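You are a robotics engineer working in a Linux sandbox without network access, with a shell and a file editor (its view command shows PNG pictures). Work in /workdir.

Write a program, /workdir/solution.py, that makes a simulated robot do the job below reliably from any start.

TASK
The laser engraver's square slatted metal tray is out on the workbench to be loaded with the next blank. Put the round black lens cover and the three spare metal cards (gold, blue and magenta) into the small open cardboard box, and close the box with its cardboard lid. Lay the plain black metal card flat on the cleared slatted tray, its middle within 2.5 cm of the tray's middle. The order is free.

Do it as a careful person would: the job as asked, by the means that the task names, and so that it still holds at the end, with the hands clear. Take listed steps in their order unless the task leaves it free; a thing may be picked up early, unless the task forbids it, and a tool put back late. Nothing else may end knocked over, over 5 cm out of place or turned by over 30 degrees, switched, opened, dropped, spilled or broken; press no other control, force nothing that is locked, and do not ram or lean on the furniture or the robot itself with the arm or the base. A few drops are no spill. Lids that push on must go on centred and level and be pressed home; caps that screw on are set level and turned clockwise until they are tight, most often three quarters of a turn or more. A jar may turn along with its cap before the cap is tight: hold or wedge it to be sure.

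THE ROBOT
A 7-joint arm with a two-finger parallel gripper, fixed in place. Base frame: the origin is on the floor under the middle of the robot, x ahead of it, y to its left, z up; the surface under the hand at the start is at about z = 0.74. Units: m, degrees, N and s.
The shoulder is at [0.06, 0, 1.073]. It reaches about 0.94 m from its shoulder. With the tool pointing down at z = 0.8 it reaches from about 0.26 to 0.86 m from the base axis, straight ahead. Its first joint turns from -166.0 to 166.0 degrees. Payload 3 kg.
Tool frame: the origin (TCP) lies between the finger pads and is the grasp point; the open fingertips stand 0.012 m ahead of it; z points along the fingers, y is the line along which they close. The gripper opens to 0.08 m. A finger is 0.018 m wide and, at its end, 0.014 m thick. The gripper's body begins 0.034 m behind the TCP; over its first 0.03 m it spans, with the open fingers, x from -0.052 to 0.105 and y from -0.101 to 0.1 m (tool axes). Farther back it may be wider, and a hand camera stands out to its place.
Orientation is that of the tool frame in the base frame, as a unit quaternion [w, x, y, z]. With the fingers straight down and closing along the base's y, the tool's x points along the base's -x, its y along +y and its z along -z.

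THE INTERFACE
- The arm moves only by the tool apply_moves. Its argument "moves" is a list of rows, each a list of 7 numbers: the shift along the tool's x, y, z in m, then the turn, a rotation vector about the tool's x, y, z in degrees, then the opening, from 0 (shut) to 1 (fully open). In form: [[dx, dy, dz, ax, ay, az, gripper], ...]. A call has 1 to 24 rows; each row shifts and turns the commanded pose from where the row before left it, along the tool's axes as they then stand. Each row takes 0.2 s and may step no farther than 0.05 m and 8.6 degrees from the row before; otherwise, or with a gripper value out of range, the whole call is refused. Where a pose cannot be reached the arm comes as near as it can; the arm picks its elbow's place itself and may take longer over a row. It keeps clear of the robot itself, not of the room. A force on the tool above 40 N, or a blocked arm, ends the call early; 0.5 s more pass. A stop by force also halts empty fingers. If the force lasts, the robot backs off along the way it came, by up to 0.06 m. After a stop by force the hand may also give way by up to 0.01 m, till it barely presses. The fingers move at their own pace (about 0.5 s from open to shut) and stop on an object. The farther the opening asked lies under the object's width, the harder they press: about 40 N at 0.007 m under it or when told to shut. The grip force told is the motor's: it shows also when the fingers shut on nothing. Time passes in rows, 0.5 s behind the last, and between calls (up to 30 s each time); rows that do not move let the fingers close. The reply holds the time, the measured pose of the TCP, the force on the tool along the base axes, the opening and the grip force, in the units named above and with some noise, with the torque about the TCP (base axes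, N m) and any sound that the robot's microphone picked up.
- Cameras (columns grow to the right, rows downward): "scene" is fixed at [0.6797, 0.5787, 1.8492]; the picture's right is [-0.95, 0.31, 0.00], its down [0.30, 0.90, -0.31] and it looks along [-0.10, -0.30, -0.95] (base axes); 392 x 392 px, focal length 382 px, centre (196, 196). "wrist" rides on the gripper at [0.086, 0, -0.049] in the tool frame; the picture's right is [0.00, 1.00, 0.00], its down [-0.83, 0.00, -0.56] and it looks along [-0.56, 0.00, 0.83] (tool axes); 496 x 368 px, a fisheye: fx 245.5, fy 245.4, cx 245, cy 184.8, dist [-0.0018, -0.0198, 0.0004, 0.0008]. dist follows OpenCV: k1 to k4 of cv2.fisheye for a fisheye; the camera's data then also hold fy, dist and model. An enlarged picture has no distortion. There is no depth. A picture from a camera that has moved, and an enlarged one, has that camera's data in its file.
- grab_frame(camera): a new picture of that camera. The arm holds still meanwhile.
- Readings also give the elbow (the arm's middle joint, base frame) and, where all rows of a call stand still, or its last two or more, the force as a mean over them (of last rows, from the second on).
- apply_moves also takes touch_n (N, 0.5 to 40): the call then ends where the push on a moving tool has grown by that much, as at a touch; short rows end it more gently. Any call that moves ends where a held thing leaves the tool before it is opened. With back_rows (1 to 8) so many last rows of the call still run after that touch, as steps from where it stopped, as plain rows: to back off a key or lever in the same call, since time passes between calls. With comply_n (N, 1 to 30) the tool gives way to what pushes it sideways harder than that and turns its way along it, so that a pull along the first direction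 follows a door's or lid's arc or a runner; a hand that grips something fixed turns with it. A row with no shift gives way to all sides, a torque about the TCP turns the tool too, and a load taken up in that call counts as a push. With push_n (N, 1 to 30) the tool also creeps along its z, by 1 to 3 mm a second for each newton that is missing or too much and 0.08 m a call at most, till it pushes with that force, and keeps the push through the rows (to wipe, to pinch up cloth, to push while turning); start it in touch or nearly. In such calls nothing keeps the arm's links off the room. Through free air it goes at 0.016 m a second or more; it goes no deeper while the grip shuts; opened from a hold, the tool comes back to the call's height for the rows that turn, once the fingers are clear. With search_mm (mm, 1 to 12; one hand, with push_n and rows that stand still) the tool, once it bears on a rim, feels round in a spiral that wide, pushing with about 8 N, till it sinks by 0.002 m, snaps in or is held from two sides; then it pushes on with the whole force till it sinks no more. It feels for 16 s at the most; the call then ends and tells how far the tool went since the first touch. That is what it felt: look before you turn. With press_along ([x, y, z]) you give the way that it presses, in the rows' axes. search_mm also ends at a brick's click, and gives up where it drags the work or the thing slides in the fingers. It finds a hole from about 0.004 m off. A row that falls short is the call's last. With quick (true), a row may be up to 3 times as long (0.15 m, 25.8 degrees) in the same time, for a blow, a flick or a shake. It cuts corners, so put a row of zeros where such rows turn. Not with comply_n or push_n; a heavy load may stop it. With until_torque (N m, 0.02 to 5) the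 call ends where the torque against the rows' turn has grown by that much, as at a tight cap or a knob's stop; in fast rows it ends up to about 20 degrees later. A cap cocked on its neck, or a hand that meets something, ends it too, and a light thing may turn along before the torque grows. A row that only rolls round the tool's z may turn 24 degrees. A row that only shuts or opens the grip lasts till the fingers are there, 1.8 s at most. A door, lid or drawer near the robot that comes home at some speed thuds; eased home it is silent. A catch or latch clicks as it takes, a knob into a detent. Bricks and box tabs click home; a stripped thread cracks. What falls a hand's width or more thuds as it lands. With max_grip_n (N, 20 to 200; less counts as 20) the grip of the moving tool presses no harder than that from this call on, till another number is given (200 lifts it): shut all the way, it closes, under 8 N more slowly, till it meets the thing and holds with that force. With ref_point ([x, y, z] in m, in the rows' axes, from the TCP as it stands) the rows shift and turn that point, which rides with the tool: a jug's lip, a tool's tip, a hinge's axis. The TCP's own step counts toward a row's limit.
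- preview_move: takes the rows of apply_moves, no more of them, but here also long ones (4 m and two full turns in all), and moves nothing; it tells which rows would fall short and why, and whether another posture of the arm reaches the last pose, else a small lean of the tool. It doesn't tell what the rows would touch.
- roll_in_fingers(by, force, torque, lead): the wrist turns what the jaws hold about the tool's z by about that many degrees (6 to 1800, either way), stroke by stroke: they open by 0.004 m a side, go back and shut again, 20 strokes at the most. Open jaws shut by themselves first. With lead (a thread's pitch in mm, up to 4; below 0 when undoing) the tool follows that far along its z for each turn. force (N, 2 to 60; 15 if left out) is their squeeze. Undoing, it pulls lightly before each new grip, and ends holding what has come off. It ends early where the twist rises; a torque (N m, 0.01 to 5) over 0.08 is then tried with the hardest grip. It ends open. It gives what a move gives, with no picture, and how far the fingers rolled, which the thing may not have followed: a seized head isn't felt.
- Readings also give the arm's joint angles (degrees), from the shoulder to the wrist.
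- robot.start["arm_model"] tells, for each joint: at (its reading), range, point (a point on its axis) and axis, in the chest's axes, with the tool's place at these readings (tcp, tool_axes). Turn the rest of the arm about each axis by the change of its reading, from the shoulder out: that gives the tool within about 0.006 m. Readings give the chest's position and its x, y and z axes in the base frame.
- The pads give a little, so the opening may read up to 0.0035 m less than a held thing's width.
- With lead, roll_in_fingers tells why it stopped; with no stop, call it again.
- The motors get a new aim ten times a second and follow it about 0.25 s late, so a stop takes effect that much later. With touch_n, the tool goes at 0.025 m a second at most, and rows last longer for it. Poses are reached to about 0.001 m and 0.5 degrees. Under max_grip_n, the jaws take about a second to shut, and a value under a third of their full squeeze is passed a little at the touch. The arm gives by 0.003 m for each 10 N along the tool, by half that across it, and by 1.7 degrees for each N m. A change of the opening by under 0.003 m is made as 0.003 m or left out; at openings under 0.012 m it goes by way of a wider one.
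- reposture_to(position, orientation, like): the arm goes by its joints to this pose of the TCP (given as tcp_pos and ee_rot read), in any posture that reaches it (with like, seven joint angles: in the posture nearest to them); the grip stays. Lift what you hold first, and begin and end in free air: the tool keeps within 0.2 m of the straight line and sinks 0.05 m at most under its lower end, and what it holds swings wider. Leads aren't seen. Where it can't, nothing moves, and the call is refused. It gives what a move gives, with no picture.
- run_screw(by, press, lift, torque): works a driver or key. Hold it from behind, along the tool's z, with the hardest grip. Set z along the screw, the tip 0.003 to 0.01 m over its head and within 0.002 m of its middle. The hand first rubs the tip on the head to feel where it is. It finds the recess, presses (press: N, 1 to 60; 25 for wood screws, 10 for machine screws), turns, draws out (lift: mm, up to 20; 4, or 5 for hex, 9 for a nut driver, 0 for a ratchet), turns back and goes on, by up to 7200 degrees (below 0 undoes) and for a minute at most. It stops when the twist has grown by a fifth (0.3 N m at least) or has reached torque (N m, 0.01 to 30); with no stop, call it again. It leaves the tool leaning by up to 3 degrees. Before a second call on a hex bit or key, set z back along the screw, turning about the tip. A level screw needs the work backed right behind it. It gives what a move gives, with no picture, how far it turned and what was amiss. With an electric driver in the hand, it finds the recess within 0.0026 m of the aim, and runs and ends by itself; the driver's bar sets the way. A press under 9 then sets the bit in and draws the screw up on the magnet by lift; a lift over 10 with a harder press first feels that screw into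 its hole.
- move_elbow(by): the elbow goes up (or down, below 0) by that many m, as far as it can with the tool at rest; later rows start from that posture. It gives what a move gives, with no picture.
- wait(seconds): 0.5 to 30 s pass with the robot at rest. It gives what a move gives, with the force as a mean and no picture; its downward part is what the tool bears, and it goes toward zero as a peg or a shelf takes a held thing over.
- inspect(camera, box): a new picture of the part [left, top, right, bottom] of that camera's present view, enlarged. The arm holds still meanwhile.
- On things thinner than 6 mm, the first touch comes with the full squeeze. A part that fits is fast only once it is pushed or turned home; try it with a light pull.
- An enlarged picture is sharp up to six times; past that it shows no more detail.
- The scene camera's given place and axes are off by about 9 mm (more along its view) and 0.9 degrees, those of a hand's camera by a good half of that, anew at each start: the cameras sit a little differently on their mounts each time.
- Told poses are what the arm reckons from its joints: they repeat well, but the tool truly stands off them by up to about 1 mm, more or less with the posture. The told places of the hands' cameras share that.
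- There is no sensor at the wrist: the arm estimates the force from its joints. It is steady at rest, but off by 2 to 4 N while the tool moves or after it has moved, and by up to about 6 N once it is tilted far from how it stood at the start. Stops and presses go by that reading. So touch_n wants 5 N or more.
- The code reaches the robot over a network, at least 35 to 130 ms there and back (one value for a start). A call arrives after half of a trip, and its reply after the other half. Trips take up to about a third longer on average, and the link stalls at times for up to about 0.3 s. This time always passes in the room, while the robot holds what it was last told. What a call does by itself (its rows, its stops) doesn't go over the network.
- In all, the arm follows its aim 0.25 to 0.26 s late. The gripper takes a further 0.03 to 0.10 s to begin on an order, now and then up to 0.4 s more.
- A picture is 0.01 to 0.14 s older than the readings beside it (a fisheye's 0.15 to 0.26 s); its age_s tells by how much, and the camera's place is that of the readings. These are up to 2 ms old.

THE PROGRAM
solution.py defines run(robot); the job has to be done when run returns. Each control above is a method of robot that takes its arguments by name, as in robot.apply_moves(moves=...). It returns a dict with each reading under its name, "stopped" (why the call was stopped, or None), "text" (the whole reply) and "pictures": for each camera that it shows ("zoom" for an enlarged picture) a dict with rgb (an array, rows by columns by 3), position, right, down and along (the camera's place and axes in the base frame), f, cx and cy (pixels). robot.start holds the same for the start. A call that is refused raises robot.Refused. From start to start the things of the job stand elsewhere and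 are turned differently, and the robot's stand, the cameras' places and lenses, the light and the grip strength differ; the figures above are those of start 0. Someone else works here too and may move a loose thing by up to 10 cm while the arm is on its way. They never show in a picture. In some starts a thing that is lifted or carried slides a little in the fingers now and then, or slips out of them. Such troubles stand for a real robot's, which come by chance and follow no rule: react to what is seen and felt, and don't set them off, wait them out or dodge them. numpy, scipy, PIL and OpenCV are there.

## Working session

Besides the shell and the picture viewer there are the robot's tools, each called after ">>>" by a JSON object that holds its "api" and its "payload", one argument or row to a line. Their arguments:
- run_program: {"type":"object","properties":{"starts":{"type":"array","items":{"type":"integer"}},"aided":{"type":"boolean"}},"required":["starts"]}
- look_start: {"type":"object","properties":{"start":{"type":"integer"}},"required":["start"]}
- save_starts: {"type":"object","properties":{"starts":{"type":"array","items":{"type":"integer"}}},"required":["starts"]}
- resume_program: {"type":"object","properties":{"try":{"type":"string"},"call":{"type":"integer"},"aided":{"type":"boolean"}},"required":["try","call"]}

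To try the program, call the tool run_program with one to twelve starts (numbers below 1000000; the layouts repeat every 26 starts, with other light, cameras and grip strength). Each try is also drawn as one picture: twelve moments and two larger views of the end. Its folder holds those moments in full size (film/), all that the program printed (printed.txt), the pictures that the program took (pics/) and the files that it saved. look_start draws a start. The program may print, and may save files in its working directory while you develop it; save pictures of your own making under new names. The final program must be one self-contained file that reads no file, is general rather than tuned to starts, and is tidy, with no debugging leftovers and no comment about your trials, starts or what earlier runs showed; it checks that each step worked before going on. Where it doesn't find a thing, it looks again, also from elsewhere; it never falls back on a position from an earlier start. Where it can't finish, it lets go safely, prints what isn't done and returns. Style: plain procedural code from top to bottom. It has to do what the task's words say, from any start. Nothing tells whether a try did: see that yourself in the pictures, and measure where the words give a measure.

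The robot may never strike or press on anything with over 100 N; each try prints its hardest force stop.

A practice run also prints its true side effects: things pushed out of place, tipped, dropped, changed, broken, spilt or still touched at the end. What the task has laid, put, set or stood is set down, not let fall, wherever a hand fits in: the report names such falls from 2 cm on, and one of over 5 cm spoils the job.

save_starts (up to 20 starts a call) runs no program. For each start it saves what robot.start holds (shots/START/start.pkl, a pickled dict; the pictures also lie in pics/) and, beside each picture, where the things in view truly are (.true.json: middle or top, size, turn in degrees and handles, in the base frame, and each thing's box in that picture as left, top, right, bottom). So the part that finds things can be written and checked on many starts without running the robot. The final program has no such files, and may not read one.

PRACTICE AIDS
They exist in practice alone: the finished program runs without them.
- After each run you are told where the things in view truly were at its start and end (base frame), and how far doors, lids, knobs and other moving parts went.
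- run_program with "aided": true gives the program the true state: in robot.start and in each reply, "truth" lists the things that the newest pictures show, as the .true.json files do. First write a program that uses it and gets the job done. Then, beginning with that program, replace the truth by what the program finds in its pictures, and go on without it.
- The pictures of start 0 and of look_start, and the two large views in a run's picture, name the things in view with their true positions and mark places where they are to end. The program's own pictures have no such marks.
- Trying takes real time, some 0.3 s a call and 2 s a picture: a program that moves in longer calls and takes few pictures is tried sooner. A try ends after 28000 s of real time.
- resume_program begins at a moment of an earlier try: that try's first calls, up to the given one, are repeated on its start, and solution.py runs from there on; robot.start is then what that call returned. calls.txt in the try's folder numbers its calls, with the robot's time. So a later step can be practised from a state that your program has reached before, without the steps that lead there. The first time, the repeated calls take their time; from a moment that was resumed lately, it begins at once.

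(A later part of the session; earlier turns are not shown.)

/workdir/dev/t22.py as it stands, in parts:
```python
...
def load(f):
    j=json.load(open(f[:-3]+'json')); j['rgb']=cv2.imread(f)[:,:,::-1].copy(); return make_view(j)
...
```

>>> {"api": "run_program", "payload": {
  "starts": [2116,2117]
}}

```text
start 2116: the program ran to its end; ended at 353 s after 230 calls; force stops 1, the hardest at 40 N; side effects: none; picture: runs/064_start2116/film.png
truly, at the start (base frame, m): black lens cover middle [0.339, 0.481, 0.759], turned -45.0 degrees; small mailing box middle [0.636, 0.469, 0.757], turned 110.0 degrees; metal card middle [0.246, 0.625, 0.74], turned 102.0 degrees; metal card middle [0.53, 0.26, 0.74], turned 105.0 degrees; metal card middle [0.578, 0.141, 0.74], turned 165.0 degrees; mailing box lid middle [0.729, 0.24, 0.748], turned -21.0 degrees; metal card middle [0.0, 0.717, 0.74], turned -45.0 degrees; slatted laser bed top [0.339, 0.481, 0.755], turned -44.0 degrees
truly, at the end (base frame, m): small mailing box middle [0.632, 0.469, 0.757], turned 110.0 degrees; mailing box lid middle [0.632, 0.47, 0.771], turned 20.0 degrees; metal card middle [0.336, 0.478, 0.755], turned -44.0 degrees; slatted laser bed top [0.339, 0.481, 0.755], turned -44.0 degrees; slatted aluminium tray middle [0.339, 0.481, 0.747], turned -45.0 degrees
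truly, parts that move: amber laser shield slides from 0 (shut) to 165 (open) mm: 165 at the start, 165 to 165 on the way, 165 at the end; laser stop button slides from 0 (shut) to 5 (open) mm: 0 at the start, 0 to 0 on the way, 0 at the end
Done.

start 2117: the program ran to its end; ended at 338 s after 215 calls; force stops 0; side effects: none; picture: runs/064_start2117/film.png
truly, at the start (base frame, m): black lens cover middle [0.269, 0.481, 0.759], turned -45.0 degrees; small mailing box middle [0.642, 0.502, 0.757], turned -45.0 degrees; metal card middle [0.076, 0.662, 0.74], turned -119.0 degrees; metal card middle [0.327, 0.334, 0.74], turned -70.0 degrees; metal card middle [0.41, 0.29, 0.74], turned -72.0 degrees; mailing box lid middle [0.584, 0.235, 0.748], turned 45.0 degrees; metal card middle [0.18, 0.719, 0.74], turned -45.0 degrees; slatted laser bed top [0.269, 0.481, 0.755], turned -44.0 degrees
truly, at the end (base frame, m): small mailing box middle [0.645, 0.505, 0.757], turned -46.0 degrees; mailing box lid middle [0.645, 0.504, 0.771], turned 44.0 degrees; metal card middle [0.266, 0.479, 0.755], turned -44.0 degrees; slatted laser bed top [0.268, 0.481, 0.755], turned -44.0 degrees; slatted aluminium tray middle [0.268, 0.481, 0.747], turned -45.0 degrees; grey spacer middle [0.391, 0.651, 0.748], turned -45.0 degrees
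truly, parts that move: amber laser shield slides from 0 (shut) to 165 (open) mm: 165 at the start, 165 to 165 on the way, 165 at the end; laser power switch turns from -12 (shut) to 12 (open) degrees: 12 at the start, 12 to 12 on the way, 12 at the end; laser stop button slides from 0 (shut) to 5 (open) mm: 0 at the start, 0 to 0 on the way, 0 at the end
Done.
```

```bash
cd /workdir && cat > dev/v8.py <<'EOF'
import glob,json,cv2,numpy as np
ims=[]
for d in sorted(glob.glob('runs/06[234]_start*'),key=lambda d:int(d.split('start')[1])):
    best=None
    for f in sorted(glob.glob(d+'/pics/*_wrist.png'))[::-1]:
        c=json.load(open(f[:-3]+'json'))
        if abs(c['position'][2]-0.989)>0.004: continue
        im=cv2.imread(f); h=cv2.cvtColor(im[125:225,195:295],cv2.COLOR_BGR2HSV)
        gold=(h[...,0]>=19)&(h[...,0]<=30)&(h[...,1]>140); brown=(h[...,0]>=8)&(h[...,0]<19)&(h[...,1]>90)
        if gold.sum()>1200 and brown.sum()>500 and (h[...,2]<110).sum()>150: best=im; break
    t=np.zeros((170,170,3),np.uint8) if best is None else best[90:260,160:330].copy()
    cv2.putText(t,d.split('start')[1],(2,13),0,0.45,(0,120,0),2); ims.append(t)
while len(ims)%7: ims.append(0*ims[0])
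cv2.imwrite('/tmp/a.png',np.vstack([np.hstack(ims[i:i+7]) for i in range(0,len(ims),7)]))
EOF
python3 dev/v8.py; cmp solution.py runs/063_start2115/solution.py && echo same; grep -c 'left the tool' runs/06[234]_start*/printed.txt | grep -vc ':0'; grep -n "open(\|pickle\|truth\|import " solution.py
```

```text
same
9
2:import itertools
4:import cv2
5:import numpy as np
6:from scipy.optimize import least_squares
7:from scipy.spatial.transform import Rotation
```

View /tmp/a.png

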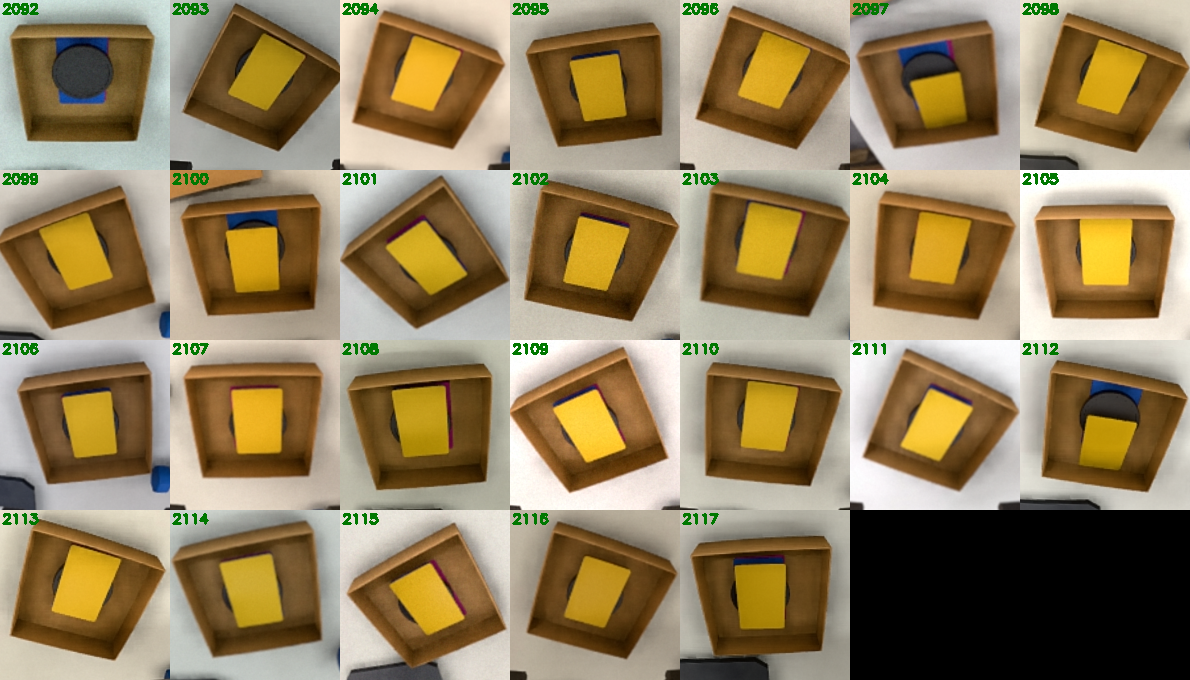

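View /workdir/runs/063_start2111/film.png

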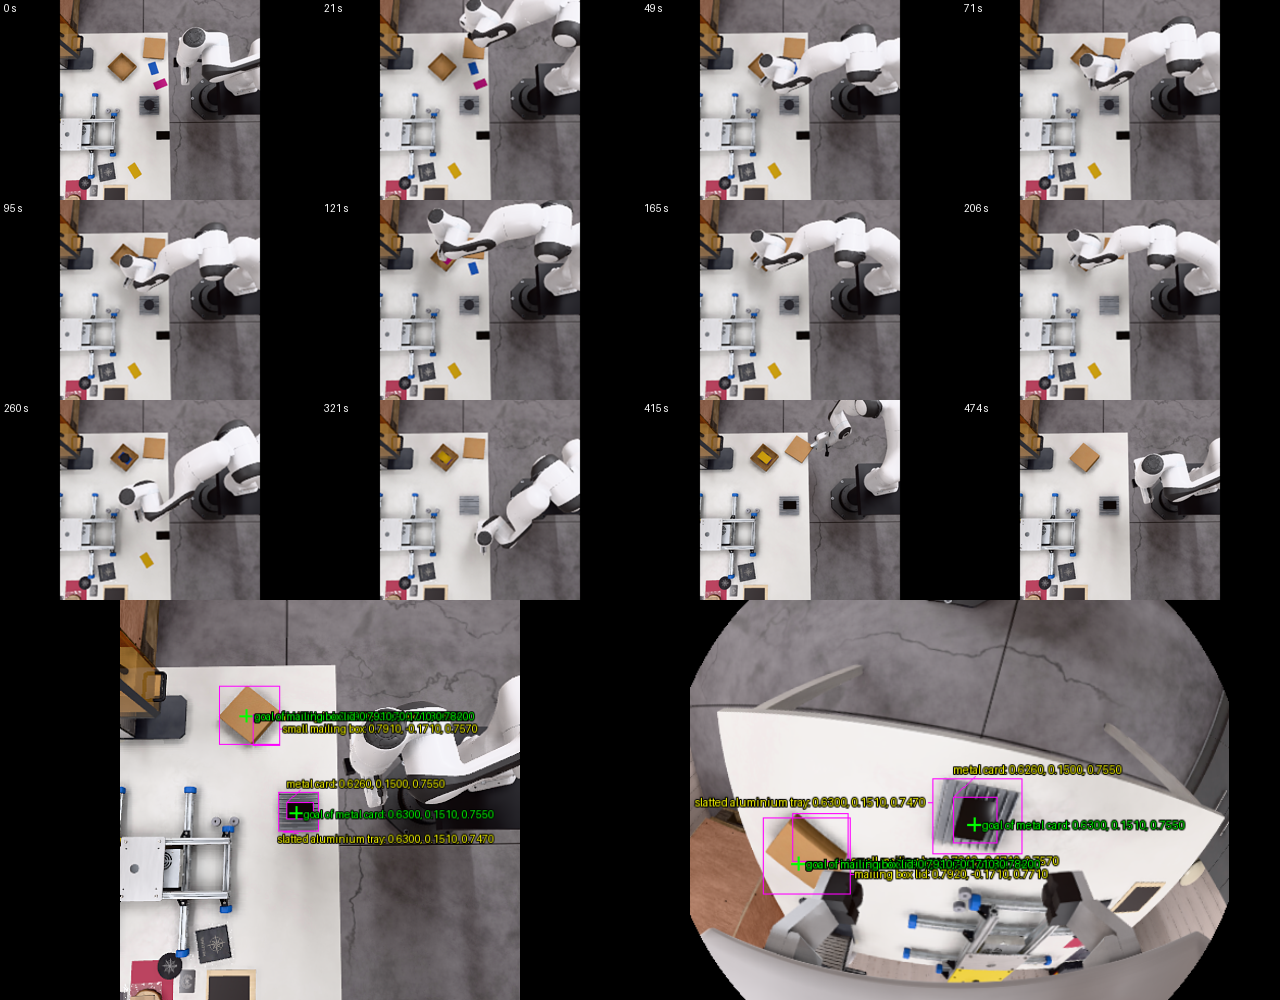

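```bash
cd /workdir && python3 - <<'EOF'
import glob,json,cv2,numpy as np
fs=[f for f in sorted(glob.glob('runs/062_start2092/pics/*_wrist.png'))]
sel=[]
for f in fs:
    c=json.load(open(f[:-3]+'json')); p=np.array(c['position'])
    if abs(p[2]-0.989)<0.004 and np.hypot(p[0]-0.70,p[1]+0.07)<0.04: sel.append(f)
ims=[]
for f in sel[-7:]:
    t=cv2.imread(f)[90:260,160:330].copy(); cv2.putText(t,f[-13:-10],(2,13),0,0.45,(0,120,0),2); ims.append(t)
cv2.imwrite('/tmp/a.png',np.hstack(ims)); print(fs[-1],len(sel))
EOF
grep -n '#' solution.py | grep -iv '^[0-9]*:# ---' | cut -c1-130 | head -40
```

```text
runs/062_start2092/pics/354_wrist.png 14
12:TIP = 0.0124          # from the TCP to the fingertips
13:REACH = 0.78          # from the shoulder, with the tool pointing down
19:OVERHANG = 0.028      # of the pinched point of the lid, beyond the bench's edge
20:SQUEEZE = 0.0027      # how far under a card's width the fingers are told to shut: a light grip
21:PITCH = 27            # of the held lid; with less, the hand would meet the bench
24:# What is known in this run; see run() for most of it. Later come: aim, the pose last commanded; edge, the yaw of the
25:# inward normal and the offset of the bench's front edge; held, what is in the fingers; picked, where that was taken;
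26:# approached, where the box stood when a thing was brought to it; grip and pinched, the hand's pose on the held lid and
27:# its opening there.
340:        busy |= covers(other, places, -0.012)       # it may lie hidden under the thing
533:            enough = 0.6        # what has slipped may lie aslant
1187:        'reply': robot.start,           # the latest readings
1188:        'width': 0.08,                  # the opening last commanded
1190:        'mount': np.zeros(6),           # shift and turn of the hand camera off its told place
1191:        'seen': {},                     # the last known (place, yaw) of each thing
1192:        'lifted': set(),                # things that have been in the fingers
1193:        'bare': [],                     # the (place, yaw) from which each card was first taken
1194:        'stowed': set(),                # things that have gone into the box
1195:        'shifted': np.zeros(3),         # how far the robot has moved the box
1196:        'doubted': SHOULDER,            # where the box last seemed to have been moved from
1197:        'wrist room': 0.265,            # wanted between the shoulder and the wrist of the level hand
1198:        'tilts': 0,                     # how often a card was seen to have tilted in the fingers
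1199:        'slides': 0,                    # how often the lid was seen to have slid in the fingers
```

View /tmp/a.png

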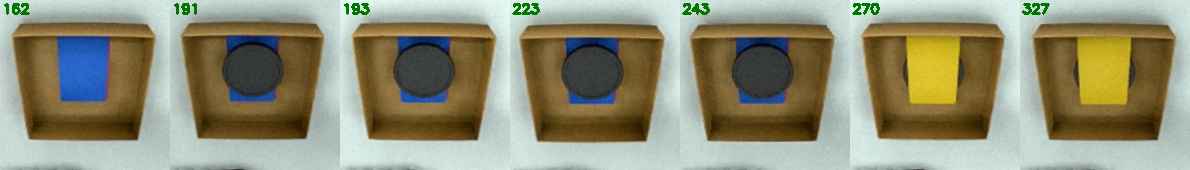

